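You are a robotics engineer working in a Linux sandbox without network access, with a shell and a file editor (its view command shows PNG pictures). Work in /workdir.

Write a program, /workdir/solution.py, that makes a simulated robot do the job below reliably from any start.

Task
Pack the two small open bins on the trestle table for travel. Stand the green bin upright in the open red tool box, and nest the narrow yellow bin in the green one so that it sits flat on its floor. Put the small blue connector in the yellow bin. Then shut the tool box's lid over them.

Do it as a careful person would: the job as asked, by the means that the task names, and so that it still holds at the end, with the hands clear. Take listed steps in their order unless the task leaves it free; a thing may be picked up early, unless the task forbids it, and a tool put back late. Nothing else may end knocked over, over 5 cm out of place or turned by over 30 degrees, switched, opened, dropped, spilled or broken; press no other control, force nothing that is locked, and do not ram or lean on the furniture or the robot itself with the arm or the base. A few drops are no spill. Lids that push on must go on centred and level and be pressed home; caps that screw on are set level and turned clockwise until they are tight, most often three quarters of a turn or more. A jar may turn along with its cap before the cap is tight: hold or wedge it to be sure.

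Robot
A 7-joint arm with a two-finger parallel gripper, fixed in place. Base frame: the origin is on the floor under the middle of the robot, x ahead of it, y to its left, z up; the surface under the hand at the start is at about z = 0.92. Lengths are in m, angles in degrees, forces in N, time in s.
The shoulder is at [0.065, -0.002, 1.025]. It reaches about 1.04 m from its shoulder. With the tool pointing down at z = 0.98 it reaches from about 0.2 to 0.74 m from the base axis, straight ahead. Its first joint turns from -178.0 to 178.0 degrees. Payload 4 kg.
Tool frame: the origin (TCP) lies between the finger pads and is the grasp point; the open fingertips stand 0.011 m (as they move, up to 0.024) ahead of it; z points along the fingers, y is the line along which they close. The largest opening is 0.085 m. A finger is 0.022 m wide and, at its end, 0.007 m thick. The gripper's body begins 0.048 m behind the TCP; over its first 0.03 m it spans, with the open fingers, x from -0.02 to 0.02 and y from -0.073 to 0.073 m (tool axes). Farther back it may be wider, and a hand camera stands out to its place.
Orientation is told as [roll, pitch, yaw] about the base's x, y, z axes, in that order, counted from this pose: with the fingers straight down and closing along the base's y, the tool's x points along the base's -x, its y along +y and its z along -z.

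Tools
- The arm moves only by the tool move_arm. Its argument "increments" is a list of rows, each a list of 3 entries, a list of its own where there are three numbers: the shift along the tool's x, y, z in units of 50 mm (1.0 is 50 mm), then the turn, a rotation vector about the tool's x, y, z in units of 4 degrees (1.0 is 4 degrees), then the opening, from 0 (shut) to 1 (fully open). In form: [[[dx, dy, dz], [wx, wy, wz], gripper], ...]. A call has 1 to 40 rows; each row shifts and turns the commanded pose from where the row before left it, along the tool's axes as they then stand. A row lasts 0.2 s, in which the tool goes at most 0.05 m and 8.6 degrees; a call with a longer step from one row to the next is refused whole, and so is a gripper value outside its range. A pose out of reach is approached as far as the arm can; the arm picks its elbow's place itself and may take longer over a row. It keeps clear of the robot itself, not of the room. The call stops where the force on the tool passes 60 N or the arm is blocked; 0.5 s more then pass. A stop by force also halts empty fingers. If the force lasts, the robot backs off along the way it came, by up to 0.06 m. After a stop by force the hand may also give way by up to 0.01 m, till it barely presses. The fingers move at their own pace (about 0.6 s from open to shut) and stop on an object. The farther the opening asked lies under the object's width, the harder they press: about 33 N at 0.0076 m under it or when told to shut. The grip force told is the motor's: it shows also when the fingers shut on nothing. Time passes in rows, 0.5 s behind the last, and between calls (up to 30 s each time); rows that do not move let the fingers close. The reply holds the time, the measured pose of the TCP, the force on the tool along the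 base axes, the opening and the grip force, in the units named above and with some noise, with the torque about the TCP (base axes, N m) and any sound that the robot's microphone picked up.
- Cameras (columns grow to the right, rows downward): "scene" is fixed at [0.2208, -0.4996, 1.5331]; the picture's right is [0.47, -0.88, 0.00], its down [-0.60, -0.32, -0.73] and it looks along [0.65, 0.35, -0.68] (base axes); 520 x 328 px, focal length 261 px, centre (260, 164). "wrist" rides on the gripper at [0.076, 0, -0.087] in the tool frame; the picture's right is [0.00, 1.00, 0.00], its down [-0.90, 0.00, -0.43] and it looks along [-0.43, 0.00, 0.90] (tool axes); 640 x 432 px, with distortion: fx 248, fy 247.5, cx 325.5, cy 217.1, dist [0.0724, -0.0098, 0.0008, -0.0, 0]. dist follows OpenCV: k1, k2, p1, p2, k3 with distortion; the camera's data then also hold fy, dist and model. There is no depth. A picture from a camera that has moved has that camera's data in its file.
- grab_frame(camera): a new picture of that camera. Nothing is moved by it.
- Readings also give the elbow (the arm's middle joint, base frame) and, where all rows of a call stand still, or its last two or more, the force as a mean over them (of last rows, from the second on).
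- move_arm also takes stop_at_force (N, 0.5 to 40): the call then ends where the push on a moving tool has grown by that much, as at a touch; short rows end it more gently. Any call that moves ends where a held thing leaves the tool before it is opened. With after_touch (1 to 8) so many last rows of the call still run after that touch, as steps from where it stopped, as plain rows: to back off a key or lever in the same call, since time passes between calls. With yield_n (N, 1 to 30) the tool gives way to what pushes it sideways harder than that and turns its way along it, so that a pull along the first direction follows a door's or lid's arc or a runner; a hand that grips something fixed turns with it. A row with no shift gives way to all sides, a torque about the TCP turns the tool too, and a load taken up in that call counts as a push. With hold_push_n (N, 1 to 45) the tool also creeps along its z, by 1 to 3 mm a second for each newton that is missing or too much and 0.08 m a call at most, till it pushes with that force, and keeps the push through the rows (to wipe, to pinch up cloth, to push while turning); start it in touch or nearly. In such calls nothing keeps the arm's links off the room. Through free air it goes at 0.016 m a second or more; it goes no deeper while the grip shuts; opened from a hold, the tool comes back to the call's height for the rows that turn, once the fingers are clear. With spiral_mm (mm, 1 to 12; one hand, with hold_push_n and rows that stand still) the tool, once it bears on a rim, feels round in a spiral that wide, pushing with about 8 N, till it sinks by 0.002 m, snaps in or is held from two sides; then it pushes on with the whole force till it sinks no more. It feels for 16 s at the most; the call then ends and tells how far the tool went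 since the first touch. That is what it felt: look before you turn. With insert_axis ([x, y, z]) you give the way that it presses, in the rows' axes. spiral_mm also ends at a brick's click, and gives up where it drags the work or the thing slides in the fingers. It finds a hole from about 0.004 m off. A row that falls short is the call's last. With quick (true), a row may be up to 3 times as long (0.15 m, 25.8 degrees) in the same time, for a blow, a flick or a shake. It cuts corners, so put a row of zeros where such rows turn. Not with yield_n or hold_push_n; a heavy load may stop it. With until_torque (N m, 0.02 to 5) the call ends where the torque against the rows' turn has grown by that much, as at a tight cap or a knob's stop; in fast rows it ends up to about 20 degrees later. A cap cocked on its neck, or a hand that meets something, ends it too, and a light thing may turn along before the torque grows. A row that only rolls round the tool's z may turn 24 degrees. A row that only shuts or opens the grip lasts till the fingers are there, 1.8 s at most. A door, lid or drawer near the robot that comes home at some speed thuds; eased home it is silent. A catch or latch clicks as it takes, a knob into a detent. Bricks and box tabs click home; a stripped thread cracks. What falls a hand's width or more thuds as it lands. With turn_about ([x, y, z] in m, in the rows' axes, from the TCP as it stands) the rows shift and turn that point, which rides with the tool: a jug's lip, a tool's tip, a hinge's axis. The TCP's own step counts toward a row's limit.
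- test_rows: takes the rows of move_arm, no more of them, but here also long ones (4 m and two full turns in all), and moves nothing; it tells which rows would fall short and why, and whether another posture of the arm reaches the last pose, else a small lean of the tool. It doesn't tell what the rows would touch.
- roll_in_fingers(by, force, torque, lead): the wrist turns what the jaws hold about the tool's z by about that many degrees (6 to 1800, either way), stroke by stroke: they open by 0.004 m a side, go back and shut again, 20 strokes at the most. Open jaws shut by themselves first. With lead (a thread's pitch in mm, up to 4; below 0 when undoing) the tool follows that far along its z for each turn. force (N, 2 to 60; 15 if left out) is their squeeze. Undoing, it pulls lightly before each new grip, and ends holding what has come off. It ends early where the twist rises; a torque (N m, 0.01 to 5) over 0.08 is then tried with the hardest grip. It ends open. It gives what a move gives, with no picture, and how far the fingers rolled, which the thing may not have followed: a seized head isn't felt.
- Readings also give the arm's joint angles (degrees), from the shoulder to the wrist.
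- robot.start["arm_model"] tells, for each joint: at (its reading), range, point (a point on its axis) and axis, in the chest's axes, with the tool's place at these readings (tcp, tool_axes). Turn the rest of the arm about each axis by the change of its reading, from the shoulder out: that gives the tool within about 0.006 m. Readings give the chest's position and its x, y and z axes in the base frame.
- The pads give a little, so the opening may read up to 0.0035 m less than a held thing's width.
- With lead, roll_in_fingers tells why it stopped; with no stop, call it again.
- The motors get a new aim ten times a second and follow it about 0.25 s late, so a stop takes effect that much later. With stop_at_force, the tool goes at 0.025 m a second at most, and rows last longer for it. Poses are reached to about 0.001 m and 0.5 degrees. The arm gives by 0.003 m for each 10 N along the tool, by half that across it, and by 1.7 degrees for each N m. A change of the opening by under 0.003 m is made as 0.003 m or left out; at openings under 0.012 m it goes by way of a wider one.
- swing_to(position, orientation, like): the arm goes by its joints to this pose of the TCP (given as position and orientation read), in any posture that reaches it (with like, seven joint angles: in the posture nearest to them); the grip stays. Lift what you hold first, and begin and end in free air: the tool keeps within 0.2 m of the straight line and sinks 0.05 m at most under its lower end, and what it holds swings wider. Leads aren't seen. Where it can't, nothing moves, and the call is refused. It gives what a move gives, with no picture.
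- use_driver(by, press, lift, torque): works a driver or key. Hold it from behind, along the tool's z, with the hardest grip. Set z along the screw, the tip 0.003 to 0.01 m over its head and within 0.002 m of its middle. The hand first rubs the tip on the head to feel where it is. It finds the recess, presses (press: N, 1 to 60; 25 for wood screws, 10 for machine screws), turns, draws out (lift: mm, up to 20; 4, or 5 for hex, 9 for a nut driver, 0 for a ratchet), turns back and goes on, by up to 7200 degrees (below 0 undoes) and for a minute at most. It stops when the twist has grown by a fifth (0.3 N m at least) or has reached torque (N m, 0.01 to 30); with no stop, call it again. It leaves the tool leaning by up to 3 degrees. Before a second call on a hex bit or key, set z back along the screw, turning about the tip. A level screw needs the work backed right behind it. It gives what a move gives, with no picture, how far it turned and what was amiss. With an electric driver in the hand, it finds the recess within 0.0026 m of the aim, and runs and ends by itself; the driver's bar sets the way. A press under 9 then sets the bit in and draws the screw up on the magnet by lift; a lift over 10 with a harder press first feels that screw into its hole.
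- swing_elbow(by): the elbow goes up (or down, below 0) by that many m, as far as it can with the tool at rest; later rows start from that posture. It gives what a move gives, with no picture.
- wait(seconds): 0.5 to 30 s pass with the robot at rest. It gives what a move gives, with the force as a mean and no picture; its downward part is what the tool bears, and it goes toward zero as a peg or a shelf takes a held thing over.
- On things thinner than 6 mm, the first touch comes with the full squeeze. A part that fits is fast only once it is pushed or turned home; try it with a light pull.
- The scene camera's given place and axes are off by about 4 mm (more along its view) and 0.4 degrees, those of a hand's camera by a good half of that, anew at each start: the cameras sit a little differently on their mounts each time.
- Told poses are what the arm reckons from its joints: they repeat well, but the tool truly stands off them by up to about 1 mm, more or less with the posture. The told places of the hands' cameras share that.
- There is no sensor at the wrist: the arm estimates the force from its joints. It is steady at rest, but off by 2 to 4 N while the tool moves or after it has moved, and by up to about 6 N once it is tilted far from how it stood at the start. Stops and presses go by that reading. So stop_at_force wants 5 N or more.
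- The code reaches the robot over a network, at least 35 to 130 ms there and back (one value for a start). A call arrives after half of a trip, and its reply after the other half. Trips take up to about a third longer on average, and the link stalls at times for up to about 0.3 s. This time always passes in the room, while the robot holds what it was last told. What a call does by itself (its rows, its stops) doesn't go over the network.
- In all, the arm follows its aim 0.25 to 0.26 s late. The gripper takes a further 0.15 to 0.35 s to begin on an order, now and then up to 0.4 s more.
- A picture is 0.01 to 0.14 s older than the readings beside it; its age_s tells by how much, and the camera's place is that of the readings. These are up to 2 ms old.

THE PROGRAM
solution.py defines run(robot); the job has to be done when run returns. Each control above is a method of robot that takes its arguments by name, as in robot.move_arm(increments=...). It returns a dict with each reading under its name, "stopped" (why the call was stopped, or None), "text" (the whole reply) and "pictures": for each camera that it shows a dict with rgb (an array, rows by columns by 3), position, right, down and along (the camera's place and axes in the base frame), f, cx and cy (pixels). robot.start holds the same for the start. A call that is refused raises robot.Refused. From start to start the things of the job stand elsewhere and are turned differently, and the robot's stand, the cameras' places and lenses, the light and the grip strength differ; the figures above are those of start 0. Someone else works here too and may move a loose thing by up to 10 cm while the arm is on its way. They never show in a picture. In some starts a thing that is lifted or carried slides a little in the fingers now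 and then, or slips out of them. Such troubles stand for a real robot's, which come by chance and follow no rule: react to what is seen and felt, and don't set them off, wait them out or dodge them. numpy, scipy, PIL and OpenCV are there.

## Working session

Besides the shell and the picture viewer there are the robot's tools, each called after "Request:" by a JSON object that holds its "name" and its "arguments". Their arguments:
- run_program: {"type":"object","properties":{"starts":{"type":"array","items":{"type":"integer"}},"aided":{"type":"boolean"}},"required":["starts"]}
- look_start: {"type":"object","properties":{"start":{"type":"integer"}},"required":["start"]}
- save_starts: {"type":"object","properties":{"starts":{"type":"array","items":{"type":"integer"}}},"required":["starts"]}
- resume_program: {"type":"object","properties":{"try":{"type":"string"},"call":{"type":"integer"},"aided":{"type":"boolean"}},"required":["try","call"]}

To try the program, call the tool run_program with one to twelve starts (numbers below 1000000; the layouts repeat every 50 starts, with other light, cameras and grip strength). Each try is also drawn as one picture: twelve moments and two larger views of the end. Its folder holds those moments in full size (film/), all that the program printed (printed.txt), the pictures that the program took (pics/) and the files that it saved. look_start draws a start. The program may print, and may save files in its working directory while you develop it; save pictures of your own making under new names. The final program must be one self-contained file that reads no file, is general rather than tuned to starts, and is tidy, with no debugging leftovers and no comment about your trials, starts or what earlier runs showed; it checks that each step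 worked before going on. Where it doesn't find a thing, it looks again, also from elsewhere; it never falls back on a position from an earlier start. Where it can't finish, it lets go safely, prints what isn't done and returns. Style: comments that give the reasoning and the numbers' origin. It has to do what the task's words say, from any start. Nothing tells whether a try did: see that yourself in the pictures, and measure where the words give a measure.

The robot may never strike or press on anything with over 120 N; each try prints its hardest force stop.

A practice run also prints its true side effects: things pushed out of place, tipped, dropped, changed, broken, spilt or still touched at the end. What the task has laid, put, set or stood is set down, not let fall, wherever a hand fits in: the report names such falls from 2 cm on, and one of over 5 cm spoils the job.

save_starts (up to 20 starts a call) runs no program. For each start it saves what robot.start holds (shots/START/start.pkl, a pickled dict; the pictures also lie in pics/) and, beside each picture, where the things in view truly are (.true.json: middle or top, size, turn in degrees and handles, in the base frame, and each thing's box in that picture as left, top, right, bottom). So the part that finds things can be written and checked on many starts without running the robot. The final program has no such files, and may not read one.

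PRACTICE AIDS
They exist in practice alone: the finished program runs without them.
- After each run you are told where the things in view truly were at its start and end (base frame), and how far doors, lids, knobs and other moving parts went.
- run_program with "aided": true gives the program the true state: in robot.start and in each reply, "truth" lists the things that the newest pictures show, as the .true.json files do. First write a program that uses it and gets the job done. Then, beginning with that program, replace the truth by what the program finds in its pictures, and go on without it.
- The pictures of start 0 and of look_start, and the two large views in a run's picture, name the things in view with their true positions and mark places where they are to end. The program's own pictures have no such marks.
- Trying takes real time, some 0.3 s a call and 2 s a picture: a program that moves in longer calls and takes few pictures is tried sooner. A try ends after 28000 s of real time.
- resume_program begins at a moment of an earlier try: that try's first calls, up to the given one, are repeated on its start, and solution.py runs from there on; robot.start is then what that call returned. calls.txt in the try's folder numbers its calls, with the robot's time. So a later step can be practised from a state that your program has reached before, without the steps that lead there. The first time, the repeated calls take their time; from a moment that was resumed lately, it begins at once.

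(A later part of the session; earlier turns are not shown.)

```bash
cd /workdir/dev; ls; wc -l src/*; cat src/1_geo.py src/2_vision.py
```

```text
base.py
build.sh
c.png
calls.py
cam.py
col.py
crop.py
devwrap.py
geo.py
lib.py
m.py
m1.png
m2.png
m3.png
mont.py
mount0.pkl
replay.py
s0_scene.png
s0_wrist.png
src
survey_job.py
t1.py
t10.py
t2.py
t3.py
t4.py
t5.py
t6.py
t7.py
t8.py
t9.py
tab.py
  241 src/1_geo.py
  271 src/2_vision.py
  125 src/3_arm.py
  491 src/4_job.py
 1128 total
"""Packs two parts bins and a connector into the red tool box and shuts its lid.

Every thing is a small model made of convex solids. Its pose is found by laying
that model over the pictures: roughly by colour, then finely by its edges. The
same models tell where the hand has room. Each step measures before it acts,
measures again afterwards, and is repeated if the result is not what was meant.

Poses are 4x4 matrices in the base frame, lengths are in m and angles in
degrees. Only the models' dimensions, measured from close pictures, are in mm.
"""
import functools
import itertools

import cv2
import numpy as np
from numpy.linalg import inv, norm
from scipy.spatial import ConvexHull
from scipy.spatial.transform import Rotation

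MM = 0.001
X, Y, Z = np.eye(3)


class Setback(Exception):
    """A step did not go as planned; the text says what was seen or felt."""


# ------------------------------------------------------------------ geometry

def frame(place=(0, 0, 0), axes=np.eye(3)):
    pose = np.eye(4)
    pose[:3, :3], pose[:3, 3] = axes, place
    return pose


def turn(axis, degrees, about=np.zeros(3)):
    axes = Rotation.from_rotvec(np.radians(degrees) * axis).as_matrix()
    return frame(about - axes @ about, axes)


def twist(six):
    """A small move: three shifts, then a rotation vector in radians."""
    return frame(six[:3], Rotation.from_rotvec(six[3:]).as_matrix())


def apply(pose, points):
    return points @ pose[:3, :3].T + pose[:3, 3]


def rotation_vector(pose):
    return Rotation.from_matrix(pose[:3, :3]).as_rotvec(degrees=True)


def angle_between(a, b):
    return np.degrees(np.arctan2(norm(np.cross(a, b)), a @ b))


def heading(vector):
    return np.degrees(np.arctan2(vector[1], vector[0]))


def close(a, b, distance, degrees):
    step = inv(a) @ b
    return norm(step[:3, 3]) < distance and norm(rotation_vector(step)) < degrees


def block(x0, x1, y0, y1, z0, z1):
    return np.array(list(itertools.product((x0, x1), (y0, y1), (z0, z1)))) * MM


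def prism(x0, x1, section):
    section = np.array(section, float)
    section = section[ConvexHull(section).vertices]
    return np.array([(x, y, z) for x in (x0, x1) for y, z in section]) * MM


def faces_and_edges(corners, spacing):
    """A convex solid's face planes, points along its edges and their directions."""
    planes = ConvexHull(corners).equations
    planes = planes[np.unique(planes.round(5), axis=0, return_index=True)[1]]
    on = np.abs(corners @ planes[:, :3].T + planes[:, 3]) < 1e-6
    points, directions = [], []
    for i, j in itertools.combinations(range(len(corners)), 2):
        edge = corners[j] - corners[i]
        if (on[i] & on[j]).sum() >= 2:
            count = int(np.ceil(norm(edge) / spacing))
            points += [corners[i] + edge * (k + 0.5) / count for k in range(count)]
            directions += [edge / norm(edge)] * count
    return planes, np.array(points), np.array(directions)


class Shape:
    """A union of convex solids, each given by its corners. Fittings are solids that
    only enclose some part, so their edges are not looked for in pictures."""

    def __init__(self, solids, spacing=3 * MM, fittings=()):
        self.corners = np.vstack(solids)
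        self.planes, self.edges, directions = zip(*(faces_and_edges(s, spacing) for s in (*solids, *fittings)))
        self.points, self.directions = np.vstack(self.edges), np.vstack(directions)
        self.true_edge = np.arange(len(self.points)) < sum(map(len, self.edges[:len(solids)]))
        low, high = self.points.min(0), self.points.max(0)
        self.middle, self.size = (low + high) / 2, high - low
        # The silhouette is the hull of these points. Those between the corners
        # stand in for corners that lie behind a close camera.
        rim = self.corners[ConvexHull(self.corners).vertices]
        self.outline = np.vstack([rim, faces_and_edges(rim, 0.04)[1]])

    def cast(self, eye, rays):
        """At what multiple of each ray the shape is first met, and its normal there."""
        nearest, normals = np.full(len(rays), np.inf), np.zeros((len(rays), 3))
        for planes in self.planes:
            rate = rays @ planes[:, :3].T
            rate[np.abs(rate) < 1e-12] = 1e-12
            when = -(planes[:, :3] @ eye + planes[:, 3]) / rate
            entries = np.where(rate < 0, when, -np.inf)
            enter, leave = entries.max(1), np.where(rate > 0, when, np.inf).min(1)
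            hit = (enter < leave) & (enter > 0) & (enter < nearest)
            nearest[hit], normals[hit] = enter[hit], planes[entries[hit].argmax(1), :3]
        return nearest, normals

    def distance(self, points, limit):
        """How near the points come (never too high; below 0 inside), up to limit."""
        points = points[(np.abs(points - self.middle) < self.size / 2 + limit).all(1)]
        return min((points @ p[:, :3].T + p[:, 3]).max(1).min(initial=limit) for p in self.planes)


def clearance(shape, pose, things, limit=0.015):
    """The gap between a shape and some things. Solids that meet do so with an
    edge of one of them, so it is enough to test the edges both ways."""
    gap = limit
    for thing in things:
        relative = inv(thing.pose) @ pose
        gap = thing.shape.distance(apply(relative, shape.points), gap) if gap > 0 else gap
        gap = shape.distance(apply(inv(relative), thing.shape.points), gap) if gap > 0 else gap
    return gap


# -------------------------------------------------------------------- models

WALL = 4 * MM        # a bin's walls
BIN_FLOOR = 3 * MM
BOX_FLOOR = 7 * MM


def parts_bin(length, width, height, ledge_from, front):
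    """A stacking bin by its half length and half width, from the middle of its
    foot. The tall wall is at +y and the low one at -y. Both ends carry a ledge
    that stands 7 mm inward and 3 mm outward; the +x end has ribs below it."""
    body = length - 3
    solids = [block(-body, body, -width, width, 0, 3),
              block(-body, body, width - 4, width, 0, height),
              block(-body, body, -width, 4 - width, 0, front),
              block(body, length, ledge_from + 3, width - 3, 2, height - 4)]
    end = [(-width, 0), (width, 0), (width, height), (ledge_from, height), (-width, front - 2)]
    for side in (1, -1):
        solids += [prism(side * (body - 4), side * body, end),
                   block(side * (length - 14), side * length, ledge_from, width, height - 4, height)]
    return Shape(solids)


def tool_box():
    """The box from the middle of its foot, with the hinge at +y."""
    solids = [block(-160, 160, -100, 100, 0, 7)]
    for side in (1, -1):
        solids += [block(-160, 160, side * 93, side * 100, 0, 79),
                   block(side * 154.5, side * 160, -100, 100, 0, 79),
                   block(-161.6, 161.6, side * 93, side * 101.7, 79, 87),
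                   block(side * 154.5, side * 161.6, -101.7, 101.7, 79, 87)]
    handle, open_latch = block(-42, 56, -125, -100, 35, 62), block(100, 162, -118, -102, 55, 82)
    return Shape(solids, 5 * MM, fittings=[handle, open_latch])


def box_lid():
    """The shut lid from the middle of its hinge: a tray with a tab in front."""
    return Shape([block(-160, 160, -202, -2, 33, 39),
                  block(-160, 160, -202, -196, 2, 39), block(-160, 160, -8, -2, 2, 39),
                  block(-160, -154, -202, -2, 2, 39), block(154, 160, -202, -2, 2, 39),
                  block(-68, 2, -218, -202, 22, 30)],
                 5 * MM, fittings=[block(88, 104, -216, -202, 8, 20)])    # the latch's peg


def connector():
    """A bevelled body with a narrower shroud on top."""
    bevelled = [(x, y) for a, b in ((11.5, 6), (8.5, 8.7)) for x in (a, -a) for y in (b, -b)]
    body = np.array([(x, y, z) for x, y in bevelled for z in (0, 12)]) * MM
    return Shape([body, block(-10.5, 10.5, -6.7, 6.7, 12, 24)], 1.5 * MM)


def fingertip(opening):
    """How far the fingertips stand ahead of the TCP: they ride on 57.5 mm links,
    which gives the robot's stated 0.011 m when open and 0.024 m when shut."""
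    return np.sqrt(0.0575 ** 2 - (opening / 2 - 0.0057) ** 2) - 0.033


@functools.lru_cache(maxsize=None)
def hand(opening_mm):
    """The gripper in the tool frame. The last three solids lie behind the camera."""
    h, tip = opening_mm / 2, fingertip(opening_mm * MM) / MM
    joint, crank = tip - 44.5, 0.8 * (1 - opening_mm / 85)
    knee = (30.6 + 31.5 * np.cos(crank) + 3.7 * np.sin(crank),
            -83.5 + 31.5 * np.sin(crank) - 3.7 * np.cos(crank))

    def link(half, *ends):
        return prism(-half, half, [(y + 7 * np.cos(a), z + 7 * np.sin(a))
                                   for y, z in ends for a in np.arange(6) * np.pi / 3])

    finger = [block(-11, 11, h, h + 7.5, tip - 37.5, tip),
              prism(-11, 11, [(h + 7, tip - 7.5), (h + 14, tip - 9.5), (h + 15, joint + 8), (h + 7, joint)]),
              link(13.5, (h + 7.5, joint), (h + 25, joint - 6.5)),
              link(19.5, (h + 7.5, joint), (13.2, -77.5)),
              link(11, (h + 25, joint - 6.5), knee),
              link(11, knee, (30.6, -83.5))]
    return Shape(finger + [solid * (1, -1, 1) for solid in finger] + [
        block(-30, 30, -38, 38, -140, -66),            # palm
        block(60, 100, -15, 15, -120, -70),            # camera
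        block(-65, -30, -25, 25, -140, -75),           # plug housing
        block(-46, 80, -46, 46, -260, -125)], 5 * MM)  # wrist


HINGE = frame((0, 0.102, 0.087))
LID_OPEN = 100     # the lid's stop


def lid_at(box_pose, degrees):
    return box_pose @ HINGE @ turn(X, -degrees)


class Thing:
    def __init__(self, name, colour, shape):
        self.name, self.colour, self.shape = name, colour, shape
        self.pose = None

    @property
    def middle(self):
        return apply(self.pose, self.shape.middle)

    def heights(self, pose=None):
        """Its lowest and highest point, where it is or at the given pose."""
        z = apply(self.pose if pose is None else pose, self.shape.corners)[:, 2]
        return z.min(), z.max()


# -------------------------------------------------------------------- vision

OTHER, TABLE, RED, YELLOW, GREEN, BLUE, HIDDEN = range(7)


def classify(rgb):
    """Labels the pixels by their colour ratios, which hardly change with shade."""
    smooth = cv2.GaussianBlur(rgb, (0, 0), 0.8)
    # Colour casts are under 10 %, so the brightest nearly grey pixels are white.
    grey = smooth[(smooth.min(2) > 0.75 * smooth.max(2)) & (smooth.min(2) > 120)]
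    white = np.full(3, 220.0)
    if len(grey) > 2000:
        white = np.median(grey[grey.sum(1) >= np.median(grey.sum(1))], axis=0)
    level = smooth / white
    r, g, b = np.log(level + 0.03).transpose(2, 0, 1)    # 0.03 calms the grain in the dark
    redness, blueness = r - g, b - g
    # The limits lie about half way between grey and each thing's measured ratios.
    label = np.full(r.shape, OTHER, np.uint8)
    label[(np.hypot(redness, blueness) < 0.3) & (level.min(2) > 0.3)] = TABLE
    label[(redness > 0.7) & (np.abs(blueness) < 0.45)] = RED
    label[(redness > 0) & (blueness < -0.55)] = YELLOW
    label[(redness < -0.17) & (blueness < -0.1)] = GREEN
    label[(blueness > 0.4) & (redness > -0.9)] = BLUE
    return label


class Camera:
    """Holds a camera's mounting error: its true pose, seen from the told one."""

    def __init__(self):
        self.error = np.eye(4)


class View:
    """One picture, freed of lens distortion and labelled by colour."""

    def __init__(self, shot, camera):
        self.camera = camera
        self.focal = np.array([shot["f"], shot.get("fy", shot["f"])])
        self.centre = np.array([shot["cx"], shot["cy"]])
        axes = np.array([shot["right"], shot["down"], shot["along"]]).T
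        self.told = frame(shot["position"], Rotation.from_matrix(axes).as_matrix())
        lens = frame((*self.centre, 0), np.diag([*self.focal, 1]))[np.ix_((0, 1, 3), (0, 1, 3))]
        bend = np.array(shot.get("dist", np.zeros(5)), float)
        rgb = shot["rgb"].astype(np.float32)
        self.rgb = cv2.undistort(rgb, lens, bend)
        self.label = classify(self.rgb)
        self.hidden = cv2.undistort(np.ones_like(rgb[..., 0]), lens, bend) < 0.99
        self.hide(self.hidden)

    @property
    def pose(self):
        return self.told @ self.camera.error

    def hide(self, mask):
        self.label[mask] = HIDDEN
        # Edges are searched for some pixels around, so they keep further off.
        self.hidden = cv2.dilate((self.label == HIDDEN).astype(np.uint8), np.ones((7, 7))) > 0

    def pixels(self, local):
        return local[:, :2] / np.maximum(local[:, 2:], 1e-3) * self.focal + self.centre

    def lookup(self, image, pixels, outside):
        column, row = np.rint(pixels).astype(int).T
        inside = (column >= 0) & (column < image.shape[1]) & (row >= 0) & (row < image.shape[0])
        values = np.full(len(pixels), outside, image.dtype)
        values[inside] = image[row[inside], column[inside]]
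        return values

    def cover(self, outlines, pose):
        """The pixels that convex bodies cover, as a window and a mask within it."""
        relative = inv(self.pose) @ pose
        hulls = []
        for outline in outlines:
            local = apply(relative, outline)
            local = local[local[:, 2] > 0.01]
            if len(local) > 2:
                hulls.append(cv2.convexHull(self.pixels(local).astype(np.float32))[:, 0])
        spread = np.vstack(hulls) if hulls else np.zeros((1, 2))
        size = self.label.shape[::-1]
        low = np.clip(spread.min(0), 0, size).astype(int)
        high = np.clip(spread.max(0) + 2, low, size).astype(int)
        mask = np.zeros((high - low)[::-1], np.uint8)
        for hull in hulls if mask.size else ():
            cv2.fillConvexPoly(mask, np.rint((hull - low) * 8).astype(np.int32), 1, shift=3)
        return (slice(low[1], high[1]), slice(low[0], high[0])), mask

    def hide_body(self, outlines, pose):
        window, mask = self.cover(outlines, pose)
        whole = np.zeros(self.label.shape, np.uint8)
        whole[window] = mask
        self.hide(cv2.dilate(whole, np.ones((7, 7))) > 0)

    def blobs(self, thing, height):
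        """Where patches of the thing's colour and of about its size lie at a height."""
        mask = cv2.morphologyEx((self.label == thing.colour).astype(np.uint8),
                                cv2.MORPH_CLOSE, np.ones((5, 5)))
        _, _, stats, centres = cv2.connectedComponentsWithStats(mask)
        eye = self.pose[:3, 3]
        for k in 1 + np.argsort(-stats[1:, cv2.CC_STAT_AREA])[:12]:
            ray = self.pose[:3, :3] @ np.append((centres[k] - self.centre) / self.focal, 1)
            if ray[2] < -0.15 and stats[k, cv2.CC_STAT_AREA] >= 12:
                depth = (height - eye[2]) / ray[2]
                area = stats[k, cv2.CC_STAT_AREA] * (depth / self.focal[0]) ** 2
                # It may be mostly hidden, or show its sides as well as its top.
                if 0.08 < area / np.prod(np.sort(thing.shape.size)[1:]) < 5:
                    yield eye + depth * ray


def colour_score(views, colour, outlines):
    """A function of the pose: own colour under the silhouette counts for it, bare
    table against it, and other colours, which may stand in front, a little against."""
    worth = np.full(HIDDEN + 1, -0.3, np.float32)
    worth[[colour, TABLE, HIDDEN]] = 1, -1, 0
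    maps = [worth[view.label] for view in views]

    def score(pose):
        covers = (view.cover(outlines, pose) for view in views)
        return sum(float((m[window] * mask).sum()) for m, (window, mask) in zip(maps, covers))
    return score


def climb(score, pose, moves, scales):
    """Hill climbing along some moves (twists in the thing's frame), in shrinking steps."""
    best = score(pose)
    for scale in scales:
        steps = [twist(sign * scale * move) for move in moves for sign in (1, -1)]
        for _ in range(20):
            value, step = max(((score(pose @ s), s) for s in steps), key=lambda pair: pair[0])
            if value <= best:
                break
            best, pose = value, pose @ step
    return best, pose


def find_edges(view, thing, others, reach):
    """Looks up to reach pixels to both sides of each visible model edge for the real
    one. Only two kinds of edge show in any light: the silhouette, and the border of
    an upward face, which is lit better than what lies beside it. Returns the model
    points, the pixels found, the edge normals and how many edges were looked for."""
    shape, relative = thing.shape, inv(view.pose) @ thing.pose
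    eye = inv(relative)[:3, 3]
    local = apply(relative, shape.points)
    hidden = view.lookup(view.hidden, view.pixels(local), True)
    keep = np.flatnonzero(shape.true_edge & (local[:, 2] > 0.02) & ~hidden)
    for body in (thing, *others):
        to_body = inv(body.pose) @ thing.pose
        rays = (shape.points[keep] - eye) @ to_body[:3, :3].T
        free = body.shape.cast(apply(to_body, eye), rays)[0]
        keep = keep[free > 1 - (0.3 if body is thing else 2) * MM / norm(rays, axis=1)]
    points, rays = shape.points[keep], shape.points[keep] - eye
    pixels = view.pixels(local[keep])

    # What the rays one pixel to either side meet tells the kind of edge.
    aside = np.cross(rays, shape.directions[keep])
    aside *= (norm(rays, axis=1) / (norm(aside, axis=1) + 1e-12) / view.focal[0])[:, None]
    (depth_a, face_a), (depth_b, face_b) = shape.cast(eye, rays + aside), shape.cast(eye, rays - aside)
    solid_a, solid_b = np.isfinite(depth_a), np.isfinite(depth_b)
    top_a = (face_a @ thing.pose[2, :3] > 0.9) & (np.abs(depth_a - 1) < 0.03)
    top_b = (face_b @ thing.pose[2, :3] > 0.9) & (np.abs(depth_b - 1) < 0.03)
    rim = solid_a != solid_b
    use = rim | (solid_a & solid_b & (top_a != top_b) & (thing.colour != BLUE))    # the connector's top is black
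    outward = aside * np.where(np.where(rim, solid_a, top_a), -1, 1)[:, None]
    points, pixels, outward, rim = points[use], pixels[use], outward[use], rim[use]
    if not len(points):
        return points, pixels, pixels, 0
    along = view.pixels(apply(relative, points + 1e-4 * shape.directions[keep][use])) - pixels
    along /= norm(along, axis=1)[:, None] + 1e-12
    normals = along[:, ::-1] * (-1, 1)
    normals *= np.sign(((view.pixels(apply(relative, points + outward)) - pixels) * normals).sum(1))[:, None]

    # Colour profiles across the edge in half pixels, averaged along it against grain.
    offsets = np.arange(-reach - 1.5, reach + 1.51, 0.5)
    across = pixels[:, None] + offsets[:, None] * normals[:, None]
    profile = np.mean([cv2.remap(view.rgb, (across + k * along[:, None]).astype(np.float32), None,
                                 cv2.INTER_LINEAR, borderMode=cv2.BORDER_REPLICATE)
                       for k in range(-2, 3)], axis=0)
    change, offsets = profile[:, 3:] - profile[:, :-3], (offsets[3:] + offsets[:-3]) / 2
    strength = np.where(rim[:, None], norm(change, axis=2), np.maximum(-change.sum(2) / 3 ** 0.5, 0))
    best = (strength * np.exp(-0.5 * (offsets / reach) ** 2)).argmax(1).clip(1, len(offsets) - 2)
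    before, peak, after = (strength[np.arange(len(best)), best + k] for k in (-1, 0, 1))
    offset = offsets[best] + 0.25 * (before - after) / np.minimum(before - 2 * peak + after, -1e-6)
    found = pixels + offset[:, None] * normals
    # A step of 6 grey levels is well above the averaged grain. Just inside it must
    # lie the thing's own colour or deep shade, which rules out its neighbours' edges.
    inside = [view.lookup(view.label, found - k * normals, HIDDEN) for k in (2, 4)]
    good = (peak > 6) & (peak >= before) & (peak >= after)
    good &= (inside[0] == thing.colour) | (inside[1] == thing.colour) | (inside[1] == OTHER)
    return points[good], found[good], normals[good], len(points)


def freedom(shifts_mm, turns, about=np.zeros(3)):
    """How far a fit may move a thing along and about its own axes, as twists."""
    spins = np.diag(np.radians(turns))
    moves = np.vstack([np.hstack([np.diag(shifts_mm) * MM, np.zeros((3, 3))]),
                       np.hstack([np.cross(about, spins), spins])])
    return moves[norm(moves, axis=1) > 0]


STANDING = freedom((20, 20, 0.3), (0, 0, 10))
LOOSE = freedom((20, 20, 20), (10, 10, 10))
HINGED = freedom((0, 0, 0), (10, 0, 0))
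MOUNT_PLAY = freedom((3, 3, 4), (0.3, 0.3, 0.3))    # the stated error of the hand's camera


def refine(views, moves, scenery, camera=None, reaches=(8, 5, 3, 2, 2)):
    """Fits things ({thing: its freedom}) to the edges in the views, by robust least
    squares; given a camera, its mounting error too. Returns for each thing the share
    and the number of its visible edge points that end within a pixel of a real edge."""
    things = list(moves)
    bases = [moves[t] for t in things] + [MOUNT_PLAY if camera else np.zeros((0, 6))]
    ends = np.cumsum([0] + [len(basis) for basis in bases])
    starts = [t.pose for t in things] + [camera.error if camera else None]
    state = np.zeros(ends[-1])
    for reach in reaches:
        matches = [(k, view, find_edges(view, thing, [t for t in scenery if t is not thing], reach))
                   for k, thing in enumerate(things) for view in views]
        for _ in range(3):
            normal, pull = np.eye(len(state)), -state
            hits, tried = np.zeros(len(things)), np.zeros(len(things))
            for k, view, (points, found, normals, count) in matches:
                relative = inv(view.pose) @ things[k].pose
                local = apply(relative, points)
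                miss = ((view.pixels(local) - found) * normals).sum(1)
                slope = normals * view.focal / local[:, 2:]
                slope = np.column_stack([slope, -(slope * local[:, :2]).sum(1) / local[:, 2]])
                own = slope @ relative[:3, :3]
                rows = np.zeros((len(points), len(state)))
                rows[:, ends[k]:ends[k + 1]] = np.hstack([own, np.cross(points, own)]) @ bases[k].T
                rows[:, ends[-2]:] = -np.hstack([slope, np.cross(local, slope)]) @ bases[-1].T
                # Neighbouring points err alike, so each counts as if good to only 2 pixels.
                weight = 0.25 / (1 + (4 * miss / reach) ** 2)
                normal += rows.T @ (rows * weight[:, None])
                pull -= rows.T @ (weight * miss)
                hits[k] += (np.abs(miss) < 1).sum()
                tried[k] += count
            state = state + np.linalg.solve(normal, pull)
            for k, thing in enumerate(things):
                thing.pose = starts[k] @ twist(state[ends[k]:ends[k + 1]] @ bases[k])
            if camera:
                camera.error = starts[-1] @ twist(state[ends[-2]:] @ bases[-1])
    return {thing: (hits[k] / max(tried[k], 1), hits[k]) for k, thing in enumerate(things)}


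def rough_poses(views, thing, level, lying=np.eye(4), outlines=None):
    """Poses on a level surface that explain the thing's colour in the views, best first."""
    shape = thing.shape
    score = colour_score(views, thing.colour, outlines or [shape.outline])
    bottom = apply(lying, shape.corners)[:, 2].min()
    middle = apply(lying, shape.middle)
    lying = frame((-middle[0], -middle[1], -bottom)) @ lying
    seeds = []
    for place in (p for view in views for p in view.blobs(thing, level + middle[2] - bottom)):
        if norm(place[:2]) < 1 and all(norm(place - seed) > shape.size[0] / 4 for seed in seeds):
            seeds.append(place)

    def level_score(pose):
        return score(pose @ lying)

    moves = freedom(np.array([1, 1, 0]) * shape.size[0] / 8 / MM, (0, 0, 10))
    tries = [climb(level_score, frame((*seed[:2], level)) @ turn(Z, yaw), moves[:2], (1,))
             for seed in seeds for yaw in range(0, 360, 30)]
    tries = [climb(level_score, pose, moves, (1, 0.4, 0.15))
             for _, pose in sorted(tries, key=lambda pair: -pair[0])[:4]]
    poses = []
    for value, pose in sorted(tries, key=lambda pair: -pair[0]):
        if value > 0 and not any(close(pose @ lying, other, 0.01, 10) for other in poses):
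            poses.append(pose @ lying)
    return poses
```

```bash
cd /workdir/dev; cat src/3_arm.py; cat devwrap.py build.sh lib.py calls.py replay.py
```

```text
# ----------------------------------------------------------------------- arm

# From robot.start["arm_model"]: the shoulder, and the links from there to the TCP.
SHOULDER = np.array([0.06, 0, 1.025])
UPPER_ARM, FOREARM, WRIST = 0.4208, 0.3143, 0.3095
FULL_OPENING = 0.085
FINGERS_DOWN = np.diag([-1.0, 1.0, -1.0])


def bearing(place):
    return heading(np.subtract(place, SHOULDER))


def tool_pose(place, spin, lean=np.zeros(3)):
    """Spin is the yaw counted from the arm's own bearing. With the elbow straight up
    the last joint stands at spin - 180, so a spin that stays between 0 and 360 never
    runs into that joint's stops. Lean (a rotation vector) then tips the tool."""
    yaw = Rotation.from_euler("z", spin + bearing(place), degrees=True)
    return frame(place, (Rotation.from_rotvec(lean, degrees=True) * yaw).as_matrix() @ FINGERS_DOWN)


def tool_parts(pose):
    """The place, spin and lean of a tool pose."""
    axis = np.cross(-Z, pose[:3, 2])
    lean = axis / (norm(axis) + 1e-12) * angle_between(-Z, pose[:3, 2])
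    yaw = heading(-Rotation.from_rotvec(-lean, degrees=True).apply(pose[:3, 0]))
    return pose[:3, 3], (yaw - bearing(pose[:3, 3])) % 360, lean


def outward_axis(place):
    """A turn about this axis points the fingers away from the robot, which adds reach."""
    return apply(turn(Z, bearing(place)), -Y)


def reachable(pose):
    """Keeps 0.01 m inside the outstretched arm and some degrees off the joints' stops."""
    wrist = pose[:3, 3] - WRIST * pose[:3, 2] - SHOULDER
    span = norm(wrist)
    if not (0.27 < span < UPPER_ARM + FOREARM - 0.011 and 15 < tool_parts(pose)[1] < 345):
        return False
    along = wrist / span
    up = Z - along * along[2]
    part = (UPPER_ARM ** 2 - FOREARM ** 2 + span ** 2) / (2 * span)
    elbow = part * along + np.sqrt(UPPER_ARM ** 2 - part ** 2) * up / norm(up)
    return angle_between(wrist - elbow, pose[:3, 2]) < 114


def within_reach(pose, about=None, axis=None):
    """The pose, leaned outward as little as the arm needs; about the TCP if not told."""
    about = pose[:3, 3] if about is None else about
    axis = outward_axis(about) if axis is None else axis * np.sign(axis @ outward_axis(about))
    leaned = (turn(axis, degrees, about) @ pose for degrees in np.arange(0, 40, 0.5))
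    return next(filter(reachable, leaned), pose)


def raised(pose, height):
    return frame(height * Z) @ pose


def backed(pose, distance):
    """The tool drawn back along its fingers."""
    return within_reach(pose @ frame(-distance * Z))


class Arm:
    """Moves the tool through poses. Rows count from the commanded pose, which the
    readings miss by up to a millimetre, so that pose is kept here as the aim."""

    def __init__(self, robot):
        self.robot = robot
        self.opening = FULL_OPENING
        self.note(robot.start)
        self.aim = self.pose

    def note(self, reply):
        axes = Rotation.from_euler("xyz", reply["orientation"], degrees=True).as_matrix()
        self.pose = frame(reply["position"], axes @ FINGERS_DOWN)
        self.width = reply["grip_width"]
        self.stopped = reply.get("stopped")

    def row(self, start, end):
        step = inv(start) @ end
        return [(step[:3, 3] / 0.05).tolist(), (rotation_vector(step) / 4).tolist(),
                self.opening / FULL_OPENING]

    def move(self, *goals, pace=0.035, touch=None):
        """Goes through the goals, at most pace m a row; tells whether it got there.
        With touch it stops at a push of that many N."""
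        poses = [self.aim]
        for goal in goals:
            start, end = tool_parts(poses[-1]), tool_parts(goal)
            # A degree moves the far end of a held bin by 3 mm; 7.5 keeps under a row's limit.
            degrees = abs(end[1] - start[1]) + abs(bearing(end[0]) - bearing(start[0])) + norm(end[2] - start[2])
            count = int(max(norm(end[0] - start[0]) / pace, degrees / min(pace / 0.003, 7.5))) + 1
            poses += [tool_pose(*(a + (b - a) * k / count for a, b in zip(start, end)))
                      for k in range(1, count + 1)]
        options = {"stop_at_force": touch} if touch else {}
        for first in range(0, len(poses) - 1, 40):
            part = poses[first:first + 41]
            rows = [self.row(a, b) for a, b in zip(part, part[1:])]
            self.note(self.robot.move_arm(increments=rows, **options))
            if not self.stopped and not close(self.pose, part[-1], 0.002, 0.7):
                self.note(self.robot.wait(seconds=0.5))     # after a brisk move it is still settling
            if self.stopped or not close(self.pose, part[-1], 0.005, 2):
                self.aim = self.pose
                return False
            self.aim = part[-1]
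        return True

    def go(self, *goals, **how):
        if not self.move(*goals, **how):
            raise Setback(self.stopped or "the arm fell short of its aim")

    def grip(self, opening):
        self.opening = opening
        self.note(self.robot.move_arm(increments=[self.row(self.aim, self.aim)] * 2))

    def swing(self, goal):
        """Goes to a fingers-down pose by the joints, into the posture with the elbow straight up."""
        place, spin, _ = tool_parts(goal)
        self.note(self.robot.swing_to(position=place.tolist(), orientation=[0, 0, spin + bearing(place)],
                                      like=[bearing(place), 5, 0, 85, 0, 90, spin - 180]))
        self.aim = goal if close(self.pose, goal, 0.004, 2) else self.pose



# ---- development wrapper (not part of the final program)
import pickle as _pickle, traceback as _tb
_run = run
LOG = []
class _Spy:
    def __init__(s, r):
        s.r, s.start, s.Refused = r, r.start, r.Refused
        LOG.append(('start', {}, r.start))
    def __getattr__(s, n):
        def f(**k):
            try:
                out = getattr(s.r, n)(**k)
            except Exception as e:
                LOG.append((n, k, {'refused': str(e)})); raise
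            LOG.append((n, k, out)); return out
        return f
def run(robot):
    try:
        _run(_Spy(robot))
    except Exception:
        print(_tb.format_exc()[-900:])
    finally:
        _pickle.dump(LOG, open('log.pkl', 'wb'))
        if 'TRACE' in globals(): open('trace.txt', 'w').write('\n'.join(TRACE))
#!/bin/bash
cd /workdir/dev; cat src/*.py devwrap.py > ../solution.py; python -m pyflakes ../solution.py 2>/dev/null; python -c "import ast;ast.parse(open('/workdir/solution.py').read())"
import copy,time,pickle,json,sys,os,glob
os.environ.setdefault('OMP_NUM_THREADS','1'); os.environ.setdefault('OPENBLAS_NUM_THREADS','1')
exec(''.join(open(f).read() for f in sorted(glob.glob('/workdir/dev/src/*.py'))))
np.set_printoptions(suppress=True,precision=2,linewidth=170)
def truths(r):
    th={}
    for t in r.get('truth') or []:
        n=t['name']
        if n=='parts bin': n='green' if sorted(t['size'])[1]>0.1 else 'yellow'
        th[{'battery connector':'plug','red tool box':'box','red tool box lid':'lid','red tool box inside':'inside'}.get(n,n)]=t
    return th
def overlay(view,things,s=1.5,lab=False):
    im=(255*(np.clip(view.rgb,0,255)/255)**.65)[:,:,::-1].astype(np.uint8)
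    if lab: im=np.array([(0,0,0),(200,200,200),(0,0,255),(0,220,255),(0,160,0),(255,0,0),(120,60,120)],np.uint8)[view.label]
    im=cv2.resize(im,None,fx=s,fy=s,interpolation=cv2.INTER_CUBIC)
    things=[t for t in things if t.pose is not None]
    for t in things:
        p,f,n,c=find_edges(view,t,[o for o in things if o is not t],3)
        b=copy.copy(view); b.rgb=np.random.RandomState(0).rand(*view.rgb.shape).astype(np.float32)*1e5; b.label=np.full_like(view.label,t.colour)
        for u,v in view.pixels(apply(inv(view.pose)@t.pose,find_edges(b,t,[o for o in things if o is not t],8)[0])): cv2.circle(im,(int((u+.5)*s),int((v+.5)*s)),1,(255,60,0),-1)
        uv=view.pixels(apply(inv(view.pose)@t.pose,p))
        for (u,v),m in zip(uv,np.abs(((uv-f)*n).sum(1))): cv2.circle(im,(int((u+.5)*s),int((v+.5)*s)),1,(255,255,0) if m<1 else (255,0,255),-1)
    return im
def grid(ims,n,out='/workdir/dev/c.png'):
    ims=[cv2.resize(i,ims[0].shape[1::-1]) for i in ims]
    while len(ims)%n: ims.append(ims[0]*0)
    cv2.imwrite(out,np.vstack([np.hstack(ims[k:k+n]) for k in range(0,len(ims),n)]))
def logviews(run):
    L=pickle.load(open(f'/workdir/runs/{run}/log.pkl','rb'))
    class R: start=L[0][2]
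    arm=Arm(R); cam=Camera(); out=[]
    for i,(n,k,r) in enumerate(L):
        if 'position' in r: arm.note(r)
        if 'wrist' in r.get('pictures',{}):
            v=View(r['pictures']['wrist'],cam); v.hide_body(hand(round(arm.width*1000)).edges[:-3],arm.pose); v.truth=truths(r); v.call=i; v.tool=arm.pose; v.width=arm.width; out.append(v)
    return L,out,cam
from lib import *
L=pickle.load(open(f'/workdir/runs/{sys.argv[1]}/log.pkl','rb'))
a,b=int(sys.argv[2]),int(sys.argv[3])
for i,(n,k,r) in list(enumerate(L))[a:b]:
    if 'position' in r: print(i,n,len(k.get('increments',[])),r['position'],r['orientation'],'F',r['force'],'w',r['grip_width'],'t',r['time'],r.get('stopped') or '',r['joint angles'] if len(sys.argv)>4 else '', r.get('sounds',r.get('sound','')))
    else:
        th=truths(r); print(i,n,r.get('refused',''),{n:(th[n]['centre'],th[n]['yaw'],th[n]['tilt']) for n in('green','yellow','plug') if n in th})
# replays a logged try through the current sources; records overlays at each look
from lib import *
import lib
class Diverged(Exception): pass
def replay(run,hook=None,check=True):
    L=pickle.load(open(f'/workdir/runs/{run}/log.pkl','rb')); lib.LOG=[L[0]]; lib.TRACE.clear()
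    class R:
        start=L[0][2]; Refused=KeyError
        def __getattr__(s,n):
            def f(**k):
                i=len(lib.LOG)
                if hook and lib.LOG[-1][0]=='grab_frame': hook(i-1,J[0],V[-1])
                if i>=len(L) or L[i][0]!=n: raise Diverged(f'{i} {n}')
                lib.LOG.append(L[i]); return L[i][2]
            return f
    J=[];V=[]; oi=Job.__init__; ol=Job.look
    def ni(s,r): oi(s,r); J.append(s)
    def nl(s): V.append(ol(s)); return V[-1]
    Job.__init__=ni; Job.look=nl
    try: lib.run(R())
    except (Diverged,Setback) as e: print('END',repr(e))
    finally: Job.__init__=oi; Job.look=ol
    return J[0],V,L
if __name__=='__main__':
    want=[int(a) for a in sys.argv[3:]]; ims=[]
    def hook(i,j,v):
        if i in want:
            im=overlay(v,j.things,float(sys.argv[2])); cv2.putText(im,str(i),(5,25),0,.8,(255,255,255),2); ims.append(im)
            if i==want[-1]: raise Diverged('done')
    replay(sys.argv[1],hook); grid(ims,2 if float(sys.argv[2])>1.1 else 3)
```

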